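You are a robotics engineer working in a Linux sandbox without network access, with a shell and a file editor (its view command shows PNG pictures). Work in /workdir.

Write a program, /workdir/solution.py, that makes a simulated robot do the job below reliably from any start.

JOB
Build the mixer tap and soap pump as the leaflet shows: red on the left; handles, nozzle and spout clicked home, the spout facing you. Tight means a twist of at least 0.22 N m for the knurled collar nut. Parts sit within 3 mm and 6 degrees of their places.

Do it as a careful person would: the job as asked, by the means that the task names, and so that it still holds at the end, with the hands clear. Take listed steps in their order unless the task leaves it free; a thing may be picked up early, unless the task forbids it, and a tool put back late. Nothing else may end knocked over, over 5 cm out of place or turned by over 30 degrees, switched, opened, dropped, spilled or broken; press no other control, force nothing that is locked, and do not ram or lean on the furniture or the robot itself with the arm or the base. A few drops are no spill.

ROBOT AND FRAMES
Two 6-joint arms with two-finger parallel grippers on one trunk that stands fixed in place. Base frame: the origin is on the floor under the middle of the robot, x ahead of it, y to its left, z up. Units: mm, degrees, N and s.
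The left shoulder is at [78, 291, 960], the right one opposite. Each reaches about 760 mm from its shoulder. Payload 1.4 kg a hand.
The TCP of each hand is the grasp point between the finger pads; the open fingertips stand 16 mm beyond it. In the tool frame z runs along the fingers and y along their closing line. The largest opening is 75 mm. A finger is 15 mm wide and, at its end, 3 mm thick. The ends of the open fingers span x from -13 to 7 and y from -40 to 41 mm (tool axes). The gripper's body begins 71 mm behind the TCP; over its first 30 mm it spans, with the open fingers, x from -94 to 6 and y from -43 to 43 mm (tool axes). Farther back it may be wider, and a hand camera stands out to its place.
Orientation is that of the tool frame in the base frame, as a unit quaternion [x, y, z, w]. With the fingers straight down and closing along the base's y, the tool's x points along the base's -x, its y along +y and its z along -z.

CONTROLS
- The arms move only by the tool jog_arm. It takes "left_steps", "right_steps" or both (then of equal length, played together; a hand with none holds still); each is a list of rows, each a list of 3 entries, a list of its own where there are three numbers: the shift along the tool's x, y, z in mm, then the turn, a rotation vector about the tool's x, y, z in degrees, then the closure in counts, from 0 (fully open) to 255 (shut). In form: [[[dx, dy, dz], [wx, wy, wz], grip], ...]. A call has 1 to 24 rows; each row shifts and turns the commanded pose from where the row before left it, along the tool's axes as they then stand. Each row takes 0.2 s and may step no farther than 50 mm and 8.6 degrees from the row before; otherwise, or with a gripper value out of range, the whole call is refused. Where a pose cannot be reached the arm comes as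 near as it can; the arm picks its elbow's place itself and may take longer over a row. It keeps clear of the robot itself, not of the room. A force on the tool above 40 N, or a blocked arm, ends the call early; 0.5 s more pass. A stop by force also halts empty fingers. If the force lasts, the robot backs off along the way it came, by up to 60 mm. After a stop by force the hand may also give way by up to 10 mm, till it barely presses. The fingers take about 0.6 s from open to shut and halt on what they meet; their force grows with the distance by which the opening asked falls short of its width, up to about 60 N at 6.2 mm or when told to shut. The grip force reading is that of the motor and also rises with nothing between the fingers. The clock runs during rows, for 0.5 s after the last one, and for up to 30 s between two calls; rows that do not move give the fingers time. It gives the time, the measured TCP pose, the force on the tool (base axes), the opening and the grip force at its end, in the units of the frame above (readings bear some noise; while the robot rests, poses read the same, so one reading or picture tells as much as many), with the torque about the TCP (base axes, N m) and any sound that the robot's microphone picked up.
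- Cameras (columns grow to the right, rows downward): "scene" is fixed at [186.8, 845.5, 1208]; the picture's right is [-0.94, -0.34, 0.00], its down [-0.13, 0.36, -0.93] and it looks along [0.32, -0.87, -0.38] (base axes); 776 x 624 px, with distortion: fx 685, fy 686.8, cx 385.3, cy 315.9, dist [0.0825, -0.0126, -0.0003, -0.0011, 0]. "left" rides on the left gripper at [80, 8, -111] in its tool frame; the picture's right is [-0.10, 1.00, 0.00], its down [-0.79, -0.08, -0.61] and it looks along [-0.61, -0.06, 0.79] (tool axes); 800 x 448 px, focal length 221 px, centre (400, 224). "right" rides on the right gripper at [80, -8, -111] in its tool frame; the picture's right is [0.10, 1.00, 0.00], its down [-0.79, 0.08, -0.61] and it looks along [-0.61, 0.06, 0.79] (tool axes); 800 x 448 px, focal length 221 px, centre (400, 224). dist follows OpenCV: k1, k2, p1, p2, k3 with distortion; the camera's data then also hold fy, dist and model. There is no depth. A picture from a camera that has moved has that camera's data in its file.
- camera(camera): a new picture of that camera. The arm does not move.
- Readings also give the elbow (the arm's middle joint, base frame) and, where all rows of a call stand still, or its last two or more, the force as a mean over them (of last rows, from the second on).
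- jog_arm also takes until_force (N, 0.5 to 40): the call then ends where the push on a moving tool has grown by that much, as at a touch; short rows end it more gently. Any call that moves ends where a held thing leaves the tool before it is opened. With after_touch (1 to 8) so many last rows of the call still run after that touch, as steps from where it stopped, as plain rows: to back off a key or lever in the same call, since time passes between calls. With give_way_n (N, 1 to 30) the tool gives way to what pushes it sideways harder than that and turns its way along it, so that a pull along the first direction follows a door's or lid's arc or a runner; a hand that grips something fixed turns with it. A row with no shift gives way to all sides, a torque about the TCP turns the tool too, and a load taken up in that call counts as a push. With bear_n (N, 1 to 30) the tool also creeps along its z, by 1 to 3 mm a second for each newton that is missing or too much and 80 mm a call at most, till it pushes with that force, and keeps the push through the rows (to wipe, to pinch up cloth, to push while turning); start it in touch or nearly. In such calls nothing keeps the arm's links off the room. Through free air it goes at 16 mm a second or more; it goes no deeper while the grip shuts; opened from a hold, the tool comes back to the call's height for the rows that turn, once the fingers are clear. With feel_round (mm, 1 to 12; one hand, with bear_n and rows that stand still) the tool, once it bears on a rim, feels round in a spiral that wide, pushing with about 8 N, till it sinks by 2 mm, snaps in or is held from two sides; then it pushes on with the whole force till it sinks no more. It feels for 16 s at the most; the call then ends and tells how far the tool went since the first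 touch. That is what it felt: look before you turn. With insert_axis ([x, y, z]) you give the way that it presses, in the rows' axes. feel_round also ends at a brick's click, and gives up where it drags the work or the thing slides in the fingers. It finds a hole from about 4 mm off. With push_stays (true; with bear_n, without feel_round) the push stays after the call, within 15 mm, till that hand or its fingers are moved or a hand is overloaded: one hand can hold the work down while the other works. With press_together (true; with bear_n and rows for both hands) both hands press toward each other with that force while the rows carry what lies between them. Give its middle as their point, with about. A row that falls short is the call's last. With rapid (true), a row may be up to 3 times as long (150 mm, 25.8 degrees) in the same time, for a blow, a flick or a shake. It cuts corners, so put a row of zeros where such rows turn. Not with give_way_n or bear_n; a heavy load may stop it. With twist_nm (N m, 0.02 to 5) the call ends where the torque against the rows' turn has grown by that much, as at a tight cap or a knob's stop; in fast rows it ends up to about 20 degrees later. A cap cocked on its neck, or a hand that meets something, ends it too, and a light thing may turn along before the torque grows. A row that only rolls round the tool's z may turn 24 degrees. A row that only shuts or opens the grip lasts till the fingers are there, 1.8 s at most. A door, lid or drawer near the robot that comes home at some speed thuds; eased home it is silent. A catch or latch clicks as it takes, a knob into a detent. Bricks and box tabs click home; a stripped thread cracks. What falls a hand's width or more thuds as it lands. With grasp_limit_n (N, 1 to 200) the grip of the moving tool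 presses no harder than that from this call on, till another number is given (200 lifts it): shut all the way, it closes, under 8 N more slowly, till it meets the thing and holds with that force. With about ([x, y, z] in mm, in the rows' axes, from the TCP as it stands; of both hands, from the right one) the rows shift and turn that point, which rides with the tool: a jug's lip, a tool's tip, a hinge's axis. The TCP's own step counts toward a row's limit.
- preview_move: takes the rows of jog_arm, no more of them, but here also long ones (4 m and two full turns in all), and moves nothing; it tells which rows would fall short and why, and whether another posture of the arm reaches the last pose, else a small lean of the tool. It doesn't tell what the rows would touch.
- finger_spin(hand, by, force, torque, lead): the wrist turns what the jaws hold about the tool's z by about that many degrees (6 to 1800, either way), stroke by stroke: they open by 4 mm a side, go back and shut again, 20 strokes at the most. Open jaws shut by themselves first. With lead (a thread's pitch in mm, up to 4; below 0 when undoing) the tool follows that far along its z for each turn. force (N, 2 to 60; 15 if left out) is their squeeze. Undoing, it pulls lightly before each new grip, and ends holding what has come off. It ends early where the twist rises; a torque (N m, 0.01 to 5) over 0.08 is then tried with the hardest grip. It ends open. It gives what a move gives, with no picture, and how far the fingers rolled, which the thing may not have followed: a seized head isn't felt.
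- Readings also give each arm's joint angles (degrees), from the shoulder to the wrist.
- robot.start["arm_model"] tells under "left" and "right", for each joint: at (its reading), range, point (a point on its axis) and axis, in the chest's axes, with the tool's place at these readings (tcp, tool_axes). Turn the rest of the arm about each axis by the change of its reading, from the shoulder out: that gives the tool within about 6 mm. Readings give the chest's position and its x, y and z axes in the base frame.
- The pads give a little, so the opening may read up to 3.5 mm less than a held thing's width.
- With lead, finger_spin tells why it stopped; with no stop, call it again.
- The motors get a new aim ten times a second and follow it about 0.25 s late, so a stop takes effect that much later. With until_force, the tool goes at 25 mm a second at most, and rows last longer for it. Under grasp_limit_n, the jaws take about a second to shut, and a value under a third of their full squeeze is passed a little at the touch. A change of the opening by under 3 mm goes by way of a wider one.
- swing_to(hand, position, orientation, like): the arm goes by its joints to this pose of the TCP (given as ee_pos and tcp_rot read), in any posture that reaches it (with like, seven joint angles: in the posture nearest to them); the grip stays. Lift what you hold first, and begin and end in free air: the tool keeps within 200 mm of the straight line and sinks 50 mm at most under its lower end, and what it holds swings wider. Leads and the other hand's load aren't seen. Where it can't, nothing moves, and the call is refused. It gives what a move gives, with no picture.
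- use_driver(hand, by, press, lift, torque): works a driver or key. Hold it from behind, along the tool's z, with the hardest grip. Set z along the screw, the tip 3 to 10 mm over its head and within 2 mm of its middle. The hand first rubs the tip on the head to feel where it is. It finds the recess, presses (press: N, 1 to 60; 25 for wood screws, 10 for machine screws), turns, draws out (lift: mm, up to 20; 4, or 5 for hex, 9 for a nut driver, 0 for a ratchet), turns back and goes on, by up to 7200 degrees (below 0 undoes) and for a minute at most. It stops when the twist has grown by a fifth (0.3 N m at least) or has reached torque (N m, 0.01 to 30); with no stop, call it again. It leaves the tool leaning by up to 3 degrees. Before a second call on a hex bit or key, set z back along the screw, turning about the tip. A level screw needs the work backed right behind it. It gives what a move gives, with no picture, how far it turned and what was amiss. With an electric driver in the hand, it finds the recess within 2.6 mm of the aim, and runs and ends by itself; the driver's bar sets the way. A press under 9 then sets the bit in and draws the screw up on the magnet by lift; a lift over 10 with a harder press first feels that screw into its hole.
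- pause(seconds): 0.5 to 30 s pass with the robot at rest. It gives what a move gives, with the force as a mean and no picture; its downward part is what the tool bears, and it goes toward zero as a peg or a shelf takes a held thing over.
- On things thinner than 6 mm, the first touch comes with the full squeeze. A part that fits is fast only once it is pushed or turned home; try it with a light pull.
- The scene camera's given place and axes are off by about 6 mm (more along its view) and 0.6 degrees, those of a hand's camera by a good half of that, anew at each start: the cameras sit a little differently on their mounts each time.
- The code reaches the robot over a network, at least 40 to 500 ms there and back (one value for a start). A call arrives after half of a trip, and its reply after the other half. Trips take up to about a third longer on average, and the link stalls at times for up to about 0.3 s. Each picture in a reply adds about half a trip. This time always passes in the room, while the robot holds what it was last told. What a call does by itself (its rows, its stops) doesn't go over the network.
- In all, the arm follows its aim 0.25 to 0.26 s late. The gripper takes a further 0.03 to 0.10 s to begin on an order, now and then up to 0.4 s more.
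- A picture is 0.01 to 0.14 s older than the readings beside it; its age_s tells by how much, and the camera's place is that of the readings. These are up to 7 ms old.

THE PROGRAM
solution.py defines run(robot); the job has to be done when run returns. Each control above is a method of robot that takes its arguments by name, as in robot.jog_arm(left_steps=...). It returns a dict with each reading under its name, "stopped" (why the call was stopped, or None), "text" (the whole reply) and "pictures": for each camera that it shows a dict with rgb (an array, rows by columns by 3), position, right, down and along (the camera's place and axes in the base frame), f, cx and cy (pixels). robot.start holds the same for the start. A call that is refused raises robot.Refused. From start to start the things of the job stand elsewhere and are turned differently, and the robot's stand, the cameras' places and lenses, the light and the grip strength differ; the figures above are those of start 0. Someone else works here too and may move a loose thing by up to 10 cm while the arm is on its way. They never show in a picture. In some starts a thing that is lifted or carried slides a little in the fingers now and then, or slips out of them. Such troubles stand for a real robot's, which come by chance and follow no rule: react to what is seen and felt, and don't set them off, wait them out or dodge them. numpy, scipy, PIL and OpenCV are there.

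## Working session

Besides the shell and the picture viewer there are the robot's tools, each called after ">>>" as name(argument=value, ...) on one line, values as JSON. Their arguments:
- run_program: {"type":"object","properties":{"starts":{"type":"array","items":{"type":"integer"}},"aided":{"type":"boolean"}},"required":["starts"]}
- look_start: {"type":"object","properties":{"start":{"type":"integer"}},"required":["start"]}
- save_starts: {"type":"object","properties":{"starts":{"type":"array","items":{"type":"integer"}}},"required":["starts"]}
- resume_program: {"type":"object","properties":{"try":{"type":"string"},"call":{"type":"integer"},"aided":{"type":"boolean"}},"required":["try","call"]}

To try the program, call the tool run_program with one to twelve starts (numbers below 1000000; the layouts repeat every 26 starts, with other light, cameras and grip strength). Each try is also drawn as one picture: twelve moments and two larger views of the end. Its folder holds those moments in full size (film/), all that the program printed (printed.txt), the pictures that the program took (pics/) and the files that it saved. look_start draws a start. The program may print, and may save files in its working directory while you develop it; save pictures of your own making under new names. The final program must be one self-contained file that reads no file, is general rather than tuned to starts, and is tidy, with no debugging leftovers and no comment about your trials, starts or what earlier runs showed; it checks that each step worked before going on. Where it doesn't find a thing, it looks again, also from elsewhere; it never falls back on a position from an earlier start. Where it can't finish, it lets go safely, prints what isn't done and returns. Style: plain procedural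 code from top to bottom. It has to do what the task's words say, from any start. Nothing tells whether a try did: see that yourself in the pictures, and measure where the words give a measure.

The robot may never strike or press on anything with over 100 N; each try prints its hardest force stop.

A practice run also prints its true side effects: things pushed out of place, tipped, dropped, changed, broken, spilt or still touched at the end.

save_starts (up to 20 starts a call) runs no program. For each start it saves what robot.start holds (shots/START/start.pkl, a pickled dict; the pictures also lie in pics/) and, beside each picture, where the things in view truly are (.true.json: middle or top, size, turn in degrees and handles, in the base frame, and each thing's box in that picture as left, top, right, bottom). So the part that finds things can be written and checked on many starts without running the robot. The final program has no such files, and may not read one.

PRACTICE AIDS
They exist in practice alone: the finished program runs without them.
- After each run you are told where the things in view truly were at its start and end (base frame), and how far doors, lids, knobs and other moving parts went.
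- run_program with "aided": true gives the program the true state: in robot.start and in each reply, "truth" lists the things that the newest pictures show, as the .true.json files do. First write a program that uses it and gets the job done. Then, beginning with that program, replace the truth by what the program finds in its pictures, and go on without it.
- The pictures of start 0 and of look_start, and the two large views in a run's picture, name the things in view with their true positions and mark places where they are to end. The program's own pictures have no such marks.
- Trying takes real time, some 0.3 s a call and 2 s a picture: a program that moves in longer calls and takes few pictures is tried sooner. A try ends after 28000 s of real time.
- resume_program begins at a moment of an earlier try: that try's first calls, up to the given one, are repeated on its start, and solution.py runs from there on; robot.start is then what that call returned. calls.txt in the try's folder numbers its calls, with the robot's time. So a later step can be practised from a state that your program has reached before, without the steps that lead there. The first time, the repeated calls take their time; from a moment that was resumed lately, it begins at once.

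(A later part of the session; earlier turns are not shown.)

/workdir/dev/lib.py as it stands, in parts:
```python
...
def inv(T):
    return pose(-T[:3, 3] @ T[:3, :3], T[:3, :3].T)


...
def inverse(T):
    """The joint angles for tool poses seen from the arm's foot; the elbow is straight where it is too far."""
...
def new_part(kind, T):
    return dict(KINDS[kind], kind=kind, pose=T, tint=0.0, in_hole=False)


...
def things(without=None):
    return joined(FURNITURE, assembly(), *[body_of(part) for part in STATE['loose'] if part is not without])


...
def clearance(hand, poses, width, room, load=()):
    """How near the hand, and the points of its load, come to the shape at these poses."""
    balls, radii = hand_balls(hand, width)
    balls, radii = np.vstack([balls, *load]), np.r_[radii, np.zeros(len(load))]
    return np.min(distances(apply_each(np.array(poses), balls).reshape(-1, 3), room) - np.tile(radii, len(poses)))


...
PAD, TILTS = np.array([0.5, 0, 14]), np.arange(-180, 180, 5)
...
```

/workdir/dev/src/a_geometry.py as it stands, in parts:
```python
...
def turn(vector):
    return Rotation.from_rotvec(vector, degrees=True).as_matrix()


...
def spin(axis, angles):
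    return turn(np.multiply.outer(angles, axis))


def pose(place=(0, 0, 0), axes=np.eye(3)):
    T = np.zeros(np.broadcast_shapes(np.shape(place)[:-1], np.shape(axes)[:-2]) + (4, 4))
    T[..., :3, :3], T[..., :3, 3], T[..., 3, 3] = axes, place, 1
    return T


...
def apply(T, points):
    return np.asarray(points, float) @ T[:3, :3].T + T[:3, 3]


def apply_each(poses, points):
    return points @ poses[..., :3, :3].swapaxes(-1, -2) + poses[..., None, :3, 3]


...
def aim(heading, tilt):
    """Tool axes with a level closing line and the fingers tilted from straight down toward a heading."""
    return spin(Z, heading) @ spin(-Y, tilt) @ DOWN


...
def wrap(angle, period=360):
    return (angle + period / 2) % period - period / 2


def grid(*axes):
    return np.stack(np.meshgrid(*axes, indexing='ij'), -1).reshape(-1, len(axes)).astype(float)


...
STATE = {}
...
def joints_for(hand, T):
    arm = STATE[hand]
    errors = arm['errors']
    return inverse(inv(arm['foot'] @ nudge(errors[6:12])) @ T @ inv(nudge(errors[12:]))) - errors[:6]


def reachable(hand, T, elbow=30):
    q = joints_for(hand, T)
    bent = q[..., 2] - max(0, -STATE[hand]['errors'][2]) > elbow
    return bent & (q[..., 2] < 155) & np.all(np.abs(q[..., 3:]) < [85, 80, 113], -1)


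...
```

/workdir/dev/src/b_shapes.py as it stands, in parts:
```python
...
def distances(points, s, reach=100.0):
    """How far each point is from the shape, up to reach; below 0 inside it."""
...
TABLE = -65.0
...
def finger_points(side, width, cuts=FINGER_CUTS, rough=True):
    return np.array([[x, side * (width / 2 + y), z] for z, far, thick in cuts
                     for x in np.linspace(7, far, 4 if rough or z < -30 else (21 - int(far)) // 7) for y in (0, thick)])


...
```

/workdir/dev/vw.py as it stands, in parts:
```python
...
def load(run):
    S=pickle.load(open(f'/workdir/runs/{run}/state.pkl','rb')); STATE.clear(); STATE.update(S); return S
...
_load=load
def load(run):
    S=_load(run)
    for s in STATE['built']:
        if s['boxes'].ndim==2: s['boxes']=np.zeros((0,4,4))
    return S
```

View /workdir/pics/a.png

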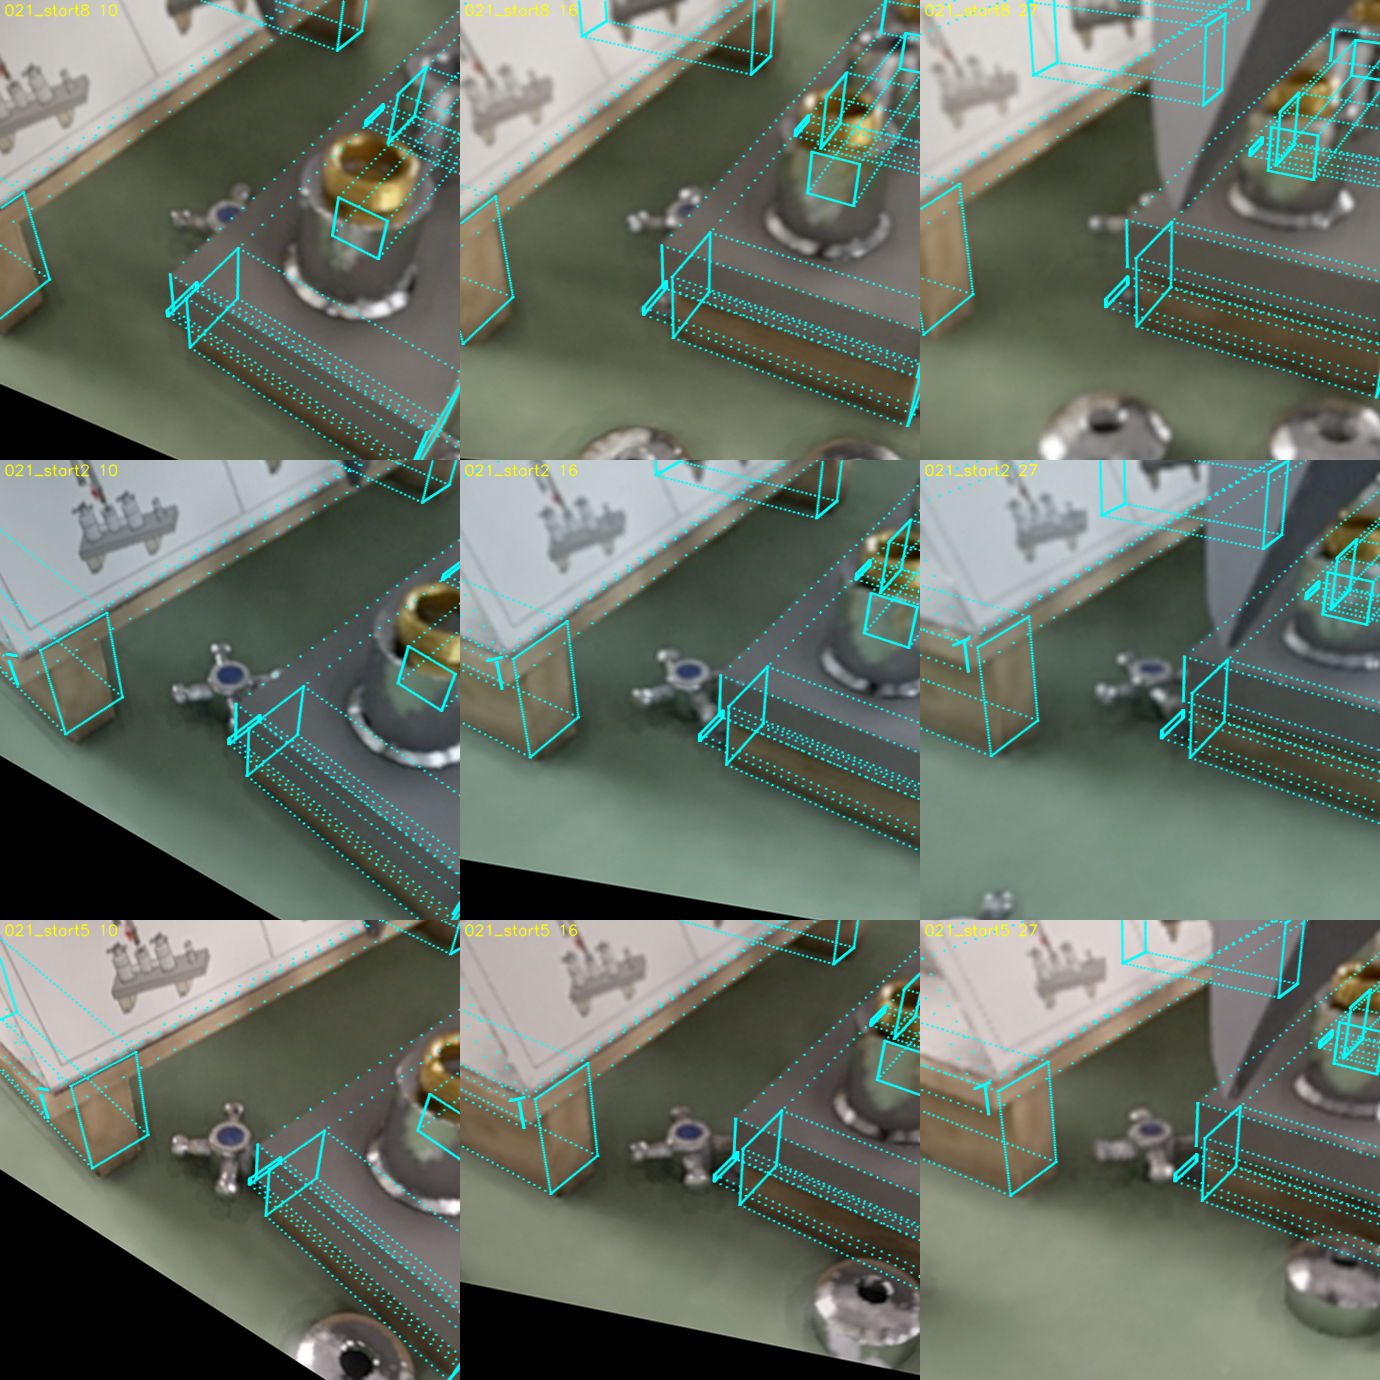

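```bash
cd /workdir/dev; export OMP_NUM_THREADS=1 OPENBLAS_NUM_THREADS=1; cat > q9.py <<'E'
from vw import *
import vw
S=vw._load('023_start7'); STATE['grips']={}
CASES={0:(106,84,28),2:(101,89,-33),5:(99,108,-45),8:(86,49,24)}
for late in (0,1):
  STATE['loose']=[]; STATE['built']=[new_part('shroud',pose((0,75,50))),new_part('cartridge',pose((0,75,36))),new_part('handle',pose((0,75,76)))] if late else []
  room=things()
  for n,(x,y,a) in CASES.items():
    H=pose((x,y,TABLE),turn(Z*a)); print('late',late,'layout',n)
    for name,width,pts in (('spoke',22,[(k*90,28.5) for k in range(4)]),('across',75,[(k*90,0) for k in range(4)]),('hubtop',32,[(k*90+45,0) for k in range(4)])):
      res=[]
      for sp,r in pts:
        for dh in ((-30,-15,0,15,30,150,165,180,195,210) if r else (0,)):
          for tilt in range(-40,71,5):
           for roll in (-15,-7,0,7,15):
            P=apply(H,turn(Z*sp)@X*r+Z*(16.8 if name!='hubtop' else 24)); T=pose(P,aim(a+sp+dh,tilt)@turn(X*roll))@pose(-PAD)
            if not reachable('left',T,30): continue
            res.append((clearance('left',[T],width,room),wrap(a+sp+dh),dh,tilt,roll,joints_for('left',T)[2].round(),wrap(a+sp)))
      res.sort(reverse=True); print('   ',name,[np.round(r).astype(int).tolist() for r in res[:3]], 'aligned',[np.round(r).astype(int).tolist() for r in res if r[2]%180==0 and r[4]==0][:2])
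E
time python3 q9.py
```

```text
late 0 layout 0
    spoke [[7, -62, 180, 60, 15, 33, 118], [6, -62, 180, 65, 15, 43, 118], [6, -62, 180, 70, 15, 51, 118]] aligned [[0, -62, 180, 60, 0, 74, 118], [0, -62, 180, 35, 0, 34, 118]]
    across [[-8, -62, 0, 60, 7, 53, -62], [-8, -62, 0, 35, -7, 39, -62], [-9, -62, 0, 65, 15, 31, -62]] aligned [[-10, -62, 0, 45, 0, 45, -62], [-11, -62, 0, 50, 0, 54, -62]]
    hubtop [[4, -17, 0, 35, 7, 46, -17], [3, -17, 0, 35, 15, 43, -17], [1, -17, 0, 40, 15, 57, -17]] aligned [[-1, -17, 0, 35, 0, 47, -17], [-9, -17, 0, 40, 0, 60, -17]]
late 0 layout 2
    spoke [[-1, -18, 15, 50, 15, 65, -33], [-2, -63, 150, 70, 15, 58, 147], [-2, -63, 150, 65, 15, 53, 147]] aligned [[-2, -33, 0, 45, 0, 56, -33], [-5, -33, 0, 40, 0, 43, -33]]
    across [[-8, -33, 0, 35, -7, 54, -33], [-9, -33, 0, 35, 7, 41, -33], [-9, -33, 0, 45, 15, 58, -33]] aligned [[-10, -33, 0, 45, 0, 71, -33], [-10, -33, 0, 40, 0, 61, -33]]
    hubtop [[2, 12, 0, 30, 15, 49, 12], [1, -78, 0, 60, 0, 37, -78], [0, -78, 0, 65, 0, 44, -78]] aligned [[1, -78, 0, 60, 0, 37, -78], [0, -78, 0, 65, 0, 44, -78]]
late 0 layout 5
    spoke [[7, 105, -30, -40, 0, 51, 135], [7, -60, 165, 50, 15, 32, 135], [7, -60, 165, 55, 15, 43, 135]] aligned [[0, -45, 0, 45, 0, 55, -45], [-1, -45, 180, 70, 0, 99, 135]]
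    across [[-9, -45, 0, 35, -7, 57, -45], [-10, -45, 0, 45, 0, 68, -45], [-10, -45, 0, 65, 15, 74, -45]] aligned [[-10, -45, 0, 45, 0, 68, -45], [-10, -45, 0, 40, 0, 59, -45]]
    hubtop [[8, 0, 0, 30, 0, 36, 0], [7, 0, 0, 30, 7, 44, 0], [7, 0, 0, 30, 15, 49, 0]] aligned [[8, 0, 0, 30, 0, 36, 0], [-4, 0, 0, 35, 0, 53, 0]]
late 0 layout 8
    spoke [[-6, -36, 30, 45, 15, 47, -66], [-7, -51, 15, 45, 7, 40, -66], [-8, -51, 15, 40, 0, 40, -66]] aligned [[-10, -66, 0, 45, 0, 33, -66], [-11, -66, 180, 40, 0, 52, 114]]
    across [[-11, 24, 0, 30, 15, 49, 24], [-12, -66, 0, 50, 7, 38, -66], [-12, 24, 0, 25, 15, 36, 24]] aligned [[-12, -66, 0, 40, 0, 37, -66], [-12, -66, 0, 45, 0, 49, -66]]
    hubtop [[-7, -21, 0, 30, 7, 31, -21], [-7, -21, 0, 30, 0, 32, -21], [-9, -21, 0, 35, 15, 48, -21]] aligned [[-7, -21, 0, 30, 0, 32, -21], [-9, -21, 0, 35, 0, 52, -21]]
late 1 layout 0
    spoke [[7, -62, 180, 60, 15, 33, 118], [6, -62, 180, 65, 15, 43, 118], [6, -62, 180, 70, 15, 51, 118]] aligned [[0, -62, 180, 60, 0, 74, 118], [0, -62, 180, 35, 0, 34, 118]]
    across [[-8, -62, 0, 60, 7, 53, -62], [-8, -62, 0, 35, -7, 39, -62], [-9, -62, 0, 65, 15, 31, -62]] aligned [[-10, -62, 0, 45, 0, 45, -62], [-11, -62, 0, 50, 0, 54, -62]]
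    hubtop [[4, -17, 0, 35, 7, 46, -17], [3, -17, 0, 35, 15, 43, -17], [1, -17, 0, 40, 15, 57, -17]] aligned [[-2, -17, 0, 35, 0, 47, -17], [-9, -17, 0, 40, 0, 60, -17]]
late 1 layout 2
    spoke [[-1, -18, 15, 50, 15, 65, -33], [-2, -63, 150, 70, 15, 58, 147], [-2, -63, 150, 65, 15, 53, 147]] aligned [[-2, -33, 0, 45, 0, 56, -33], [-5, -33, 0, 40, 0, 43, -33]]
    across [[-8, -33, 0, 35, -7, 54, -33], [-9, -33, 0, 35, 7, 41, -33], [-9, -33, 0, 45, 15, 58, -33]] aligned [[-10, -33, 0, 45, 0, 71, -33], [-10, -33, 0, 40, 0, 61, -33]]
    hubtop [[2, 12, 0, 30, 15, 49, 12], [1, -78, 0, 60, 0, 37, -78], [0, -78, 0, 65, 0, 44, -78]] aligned [[1, -78, 0, 60, 0, 37, -78], [0, -78, 0, 65, 0, 44, -78]]
late 1 layout 5
    spoke [[7, 105, -30, -40, 0, 51, 135], [7, -60, 165, 50, 15, 32, 135], [7, -60, 165, 55, 15, 43, 135]] aligned [[0, -45, 0, 45, 0, 55, -45], [-1, -45, 180, 70, 0, 99, 135]]
    across [[-9, -45, 0, 35, -7, 57, -45], [-10, -45, 0, 45, 0, 68, -45], [-10, -45, 0, 65, 15, 74, -45]] aligned [[-10, -45, 0, 45, 0, 68, -45], [-10, -45, 0, 40, 0, 59, -45]]
    hubtop [[7, 0, 0, 30, 7, 44, 0], [7, 0, 0, 30, 15, 49, 0], [4, 0, 0, 30, 0, 36, 0]] aligned [[4, 0, 0, 30, 0, 36, 0], [-4, 0, 0, 35, 0, 53, 0]]
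late 1 layout 8
    spoke [[-6, -36, 30, 45, 15, 47, -66], [-7, -51, 15, 45, 7, 40, -66], [-9, -66, 0, 55, 7, 34, -66]] aligned [[-10, -66, 0, 45, 0, 33, -66], [-11, -66, 180, 40, 0, 52, 114]]
    across [[-12, -66, 0, 50, 7, 38, -66], [-12, -66, 0, 60, 7, 56, -66], [-12, -66, 0, 40, 0, 37, -66]] aligned [[-12, -66, 0, 40, 0, 37, -66], [-12, -66, 0, 45, 0, 49, -66]]
    hubtop [[-7, -21, 0, 30, 7, 31, -21], [-9, -21, 0, 35, 15, 48, -21], [-12, -21, 0, 35, -15, 45, -21]] aligned [[-12, -21, 0, 30, 0, 32, -21], [-21, -21, 0, 35, 0, 52, -21]]
real	0m24.606s
user	0m23.918s
sys	0m0.167s
```

```bash
cd /workdir/dev; python3 - <<'E'
import json,glob,pickle,numpy as np
for s in (3,17,20,21,24):
    for f in glob.glob(f'/workdir/shots/{s}/pics/*.true.json'):
        print(s,f[-20:],[t for t in json.load(open(f))['things'] if 'blue cross' in t['name']])
r=pickle.load(open('/workdir/shots/0/start.pkl','rb'))
for j in r['arm_model']['left']['joints'] if 'joints' in r['arm_model']['left'] else r['arm_model']['left']: print(j)
from lib import *
rows=[]
for d in sorted(glob.glob('/workdir/runs/0*/state.pkl')):
    try: S=pickle.load(open(d,'rb'))
    except Exception: continue
    for l in S.get('log',[]):
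        if 'command' in l and 'hand' in l:
            h=l['hand']; q=inverse(inv(S[h]['stand'])@l['command']); rows.append((l[h+'_joint angles'][3],q[2],'out of reach' in l['text'],d[14:26],l['call']))
rows.sort(); print([(a,round(b),c) for a,b,c,_,_ in rows[:40]]); print([r for r in rows if r[2]][:20])
E
```

```text
3 /000_scene.true.json []
3 /000_right.true.json []
3 s/000_left.true.json []
17 /000_scene.true.json []
17 /000_right.true.json []
17 s/000_left.true.json []
20 /000_scene.true.json []
20 /000_right.true.json []
20 s/000_left.true.json []
21 /000_scene.true.json []
21 /000_right.true.json []
21 s/000_left.true.json []
24 /000_scene.true.json []
24 /000_right.true.json []
24 s/000_left.true.json []
at
range
point
axis
slides
tcp
tool_axes
[(28.6, 30, False), (29.2, 31, False), (30.9, 32, False), (32.5, 34, False), (32.5, 34, False), (32.6, 32, False), (32.9, 33, False), (33.1, 31, False), (33.4, 31, False), (33.6, 34, False), (33.7, 35, False), (33.8, 33, False), (33.9, 31, False), (34.0, 35, False), (34.3, 36, False), (34.4, 32, False), (35.1, 35, False), (35.8, 37, False), (36.0, 37, False), (36.4, 36, False), (36.6, 35, False), (36.6, 35, False), (36.7, 35, False), (36.7, 37, False), (37.5, 35, False), (38.0, 37, False), (38.5, 35, False), (38.6, 39, False), (39.1, 37, False), (39.2, 36, False), (39.2, 40, False), (39.5, 39, False), (39.6, 39, False), (39.8, 36, False), (39.8, 38, False), (39.8, 41, False), (39.9, 40, False), (40.0, 38, False), (40.0, 40, False), (40.3, 39, False)]
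[(51.9, np.float64(47.804431411154255), True, '021_start10/', 233), (67.9, np.float64(60.84696814936343), True, '019_start1/s', 185), (106.0, np.float64(105.30457201311664), True, '022_start6/s', 142), (106.4, np.float64(124.30416755966426), True, '022_start6/s', 143), (112.8, np.float64(113.04095317086066), True, '022_start6/s', 171), (112.8, np.float64(132.21717604313923), True, '022_start6/s', 172), (112.9, np.float64(139.51860394630145), True, '022_start4/s', 114), (113.1, np.float64(115.55160850981687), True, '022_start4/s', 113), (114.5, np.float64(110.86079587326513), True, '022_start4/s', 143), (114.6, np.float64(128.1299881823282), True, '022_start4/s', 144), (120.0, np.float64(144.08883339639038), True, '022_start6/s', 202), (120.6, np.float64(124.23602410931552), True, '022_start6/s', 201), (121.2, np.float64(119.60270558740234), True, '022_start4/s', 172), (121.4, np.float64(136.4543785081165), True, '022_start4/s', 173), (124.1, np.float64(126.42968204510542), True, '022_start4/s', 202), (124.6, np.float64(149.3634031646459), True, '022_start6/s', 231), (124.7, np.float64(143.52446613078055), True, '022_start4/s', 203), (125.0, np.float64(127.5441598597226), True, '022_start6/s', 230), (129.6, np.float64(141.3178692246716), True, '022_start6/s', 217), (133.1, np.float64(135.72214759810038), True, '022_start6/s', 112)]
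```

```bash
cd /workdir/dev; python3 - <<'E'
import pickle
r=pickle.load(open('/workdir/shots/0/start.pkl','rb'))
print(r['arm_model']['left']['range'],r['arm_model']['left']['at'])
E
export OMP_NUM_THREADS=1 OPENBLAS_NUM_THREADS=1; cat > q9.py <<'E'
from vw import *
import vw,lib
S=vw._load('023_start7'); STATE['grips']={}
def balls_of(width):
    fingers = np.vstack([finger_points(side, width, rough=False) for side in (1, -1)])
    body=grid(np.linspace(-92,4,9),np.linspace(-41,41,8),[-73,-99]); body=body[(np.abs(body[:,1])>40)|(np.abs(body[:,0]+44)>47)]
    wrist = np.array([[-44, 0, -125], [-44, 0, -165], [-60, 0, -215]])
    camera = np.array([[88, 9 , -121], [55, 6 , -124], [20, 3 , -126]])
    radii = np.r_[np.zeros(len(fingers)), np.full(len(body), 2), 36, 45, 55, 23, 10, 10]
    return np.vstack([fingers, body, wrist, camera]), radii
CASES={0:(106,84,28),2:(101,89,-33),5:(99,108,-45),8:(86,49,24),'a':(100,20,0),'b':(110,50,-20),'c':(95,60,45)}
for late in (1,):
  STATE['loose']=[]; STATE['built']=[new_part('shroud',pose((0,75,50))),new_part('cartridge',pose((0,75,36))),new_part('handle',pose((0,75,76)))] if late else []
  room=things()
  for n,(x,y,a) in CASES.items():
    H=pose((x,y,TABLE),turn(Z*a)); print('late',late,'layout',n)
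    for name,width,pts in (('spoke',21,[(k*90,28.5) for k in range(4)]),('hubtop',32,[(k*90+45,0) for k in range(4)]),('press',0,[(0,0)])):
      b,rad=balls_of(width); G=[]
      for sp,r in pts:
        g=grid((-30,-15,0,15,30,150,165,180,195,210) if r else (0,) if width else np.arange(0,360,10),range(-40,71,5),(-15,-7,0,7,15))
        P=apply(H,turn(Z*sp)@X*r+Z*(16.8 if r else 24 if width else 29))
        T=pose(P,aim(a+sp+g[:,0],g[:,1])@spin(X,g[:,2]))@pose(-PAD); ok=reachable('left',T,26); T=T[ok]; g=g[ok]
        if not len(T): continue
        d=distances(apply_each(T,b).reshape(-1,3),room).reshape(len(T),-1)-rad
        G+=[np.c_[d.min(1),wrap(a+sp+g[:,0]),g,joints_for('left',T)[:,2],np.full(len(T),wrap(a+sp)),b[d.argmin(1)]]]
      G=np.vstack(G); G=G[np.argsort(-G[:,0])]; f=lambda G:G.round().astype(int).tolist()
      print('   ',name,f(G[:2]),'| noroll',f(G[G[:,4]==0][:2]))
E
time python3 q9.py
```

```text
[[-148.0, 173.0], [-88.0, 118.0], [0.0, 0.0], [2.0, 175.0], [-88.0, 88.0], [2.0, 178.0], [-118.0, 118.0]] [27.65, 10.43, 0.0, 84.9, 84.57, 90.02, 27.51]
late 1 layout 0
    spoke [[7, -62, 180, 60, 15, 33, 118, 7, -10, 16], [6, -62, 180, 65, 15, 43, 118, 7, -10, 16]] | noroll [[6, -77, 165, 50, 0, 33, 118, -14, -28, -35], [5, -77, 165, 55, 0, 41, 118, 7, -13, 16]]
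    hubtop [[4, -17, 0, 35, 7, 46, -17, 7, -34, -35], [3, -17, 0, 35, 15, 43, -17, -55, 34, -35]] | noroll [[-2, -17, 0, 35, 0, 47, -17, -44, 0, -165], [-9, -17, 0, 40, 0, 60, -17, 88, 9, -121]]
    press [[11, -82, 250, 60, -7, 48, 28, 7, -23, -47], [11, -92, 240, 55, -15, 47, 28, 4, 41, -73]] | noroll [[9, -42, 290, 35, 0, 38, 28, 7, -18, -35], [9, -72, 260, 65, 0, 56, 28, 7, -23, -47]]
late 1 layout 2
    spoke [[0, -93, 210, 55, -15, 33, 57, -8, 41, -73], [0, -93, 210, 70, -15, 41, 57, -32, 41, -73]] | noroll [[-2, -63, -30, 70, 0, 64, -33, -8, -41, -73], [-2, -33, 0, 45, 0, 56, -33, -44, 22, -24]]
    hubtop [[2, 12, 0, 30, 15, 49, 12, 55, 6, -124], [1, -78, 0, 60, 0, 37, -78, -14, -34, -35]] | noroll [[1, -78, 0, 60, 0, 37, -78, -14, -34, -35], [0, -78, 0, 65, 0, 44, -78, -14, -34, -35]]
    press [[12, -93, 300, 50, -15, 46, -33, 7, -23, -47], [12, 97, 130, -40, 7, 37, -33, -18, 23, -47]] | noroll [[11, -73, 320, 60, 0, 52, -33, 7, -18, -35], [9, -73, 320, 55, 0, 45, -33, 7, -23, -47]]
late 1 layout 5
    spoke [[8, 105, -30, -40, 0, 51, 135, 7, 16, -5], [7, -60, 165, 50, 15, 32, 135, -13, -16, -5]] | noroll [[8, 105, -30, -40, 0, 51, 135, 7, 16, -5], [6, 105, -30, -35, 0, 48, 135, 7, 16, -5]]
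    hubtop [[7, -90, 0, 70, -7, 28, -90, -22, 42, -60], [7, 0, 0, 30, 7, 44, 0, 7, -34, -35]] | noroll [[4, 0, 0, 30, 0, 36, 0, 20, 3, -126], [-4, 0, 0, 35, 0, 53, 0, 88, 9, -121]]
    press [[20, -65, 340, 70, 7, 62, -45, -14, -18, -35], [20, -55, 350, 70, 15, 65, -45, -14, -18, -35]] | noroll [[18, -75, 330, 70, 0, 58, -45, -20, 41, -73], [18, 105, 150, -35, 0, 27, -45, -20, -41, -73]]
late 1 layout 8
    spoke [[-3, -36, 30, 40, 15, 26, -66, 7, -28, -35], [-6, -36, 30, 45, 15, 47, -66, 7, -28, -35]] | noroll [[-10, -66, 0, 45, 0, 33, -66, 7, -34, -47], [-10, 99, -15, -40, 0, 38, 114, 7, 22, -24]]
    hubtop [[-7, -21, 0, 30, 7, 31, -21, 20, 3, -126], [-9, -21, 0, 35, 15, 48, -21, 7, -28, -24]] | noroll [[-12, -21, 0, 30, 0, 32, -21, 20, 3, -126], [-21, -21, 0, 35, 0, 52, -21, -44, 0, -125]]
    press [[1, -16, 320, 30, 15, 33, 24, 7, -12, -24], [-1, -56, 280, 40, 7, 30, 24, 7, -18, -35]] | noroll [[-2, -76, 260, 50, 0, 39, 24, 7, -23, -47], [-3, -66, 270, 40, 0, 37, 24, 7, -18, -35]]
late 1 layout a
    spoke [[-5, -90, 180, 70, -7, 36, 90, -8, -41, -73], [-6, -60, 210, 40, 0, 32, 90, 7, -34, -47]] | noroll [[-6, -60, 210, 40, 0, 32, 90, 7, -34, -47], [-10, -60, 210, 45, 0, 47, 90, 7, -34, -47]]
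    hubtop [[-7, -45, 0, 50, 15, 44, -45, 7, -34, -35], [-9, -45, 0, 55, 15, 55, -45, 7, -34, -35]] | noroll [[-16, -45, 0, 40, 0, 42, -45, -44, 0, -165], [-24, -45, 0, 45, 0, 55, -45, -44, 0, -165]]
    press [[2, -80, 280, 50, -7, 38, 0, 7, -23, -47], [1, -70, 290, 50, 0, 35, 0, 7, -23, -47]] | noroll [[1, -70, 290, 50, 0, 35, 0, 7, -23, -47], [0, -70, 290, 55, 0, 46, 0, 7, -23, -47]]
late 1 layout b
    spoke [[1, -80, 210, 70, -7, 51, 70, -32, 41, -73], [0, -80, 210, 65, -7, 47, 70, -20, 41, -73]] | noroll [[-5, -50, -30, 50, 0, 41, -20, -38, 22, -24], [-6, -50, -30, 60, 0, 60, -20, 4, -41, -73]]
    hubtop [[-2, -65, 0, 40, -7, 38, -65, 7, -39, -47], [-6, -65, 0, 45, -7, 50, -65, 7, -39, -47]] | noroll [[-7, -65, 0, 50, 0, 42, -65, 7, -39, -47], [-8, -65, 0, 55, 0, 52, -65, 7, -39, -47]]
    press [[9, -60, 320, 50, 7, 27, -20, 7, -26, -60], [9, -40, 340, 45, 15, 34, -20, 7, -23, -47]] | noroll [[8, -70, 310, 50, 0, 28, -20, 7, -26, -60], [7, -60, 320, 45, 0, 38, -20, 7, -23, -47]]
late 1 layout c
    spoke [[0, -45, 0, 45, 7, 37, -45, -44, 22, -24], [0, -60, -15, 45, 0, 29, -45, 7, -36, -60]] | noroll [[0, -60, -15, 45, 0, 29, -45, 7, -36, -60], [-6, -60, -15, 50, 0, 45, -45, 7, -36, -60]]
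    hubtop [[-4, -90, 0, 65, -7, 36, -90, -14, -34, -35], [-5, -90, 0, 70, -7, 41, -90, -18, -39, -47]] | noroll [[-16, 0, 0, 35, 0, 42, 0, 20, 3, -126], [-23, 0, 0, 40, 0, 56, 0, -44, 0, -125]]
    press [[4, -65, 250, 40, 0, 31, 45, 7, -18, -35], [3, -95, 220, 35, -15, 30, 45, -44, 0, -125]] | noroll [[4, -65, 250, 40, 0, 31, 45, 7, -18, -35], [3, -65, 250, 45, 0, 45, 45, 7, -23, -47]]
real	0m5.115s
user	0m4.756s
sys	0m0.212s
```

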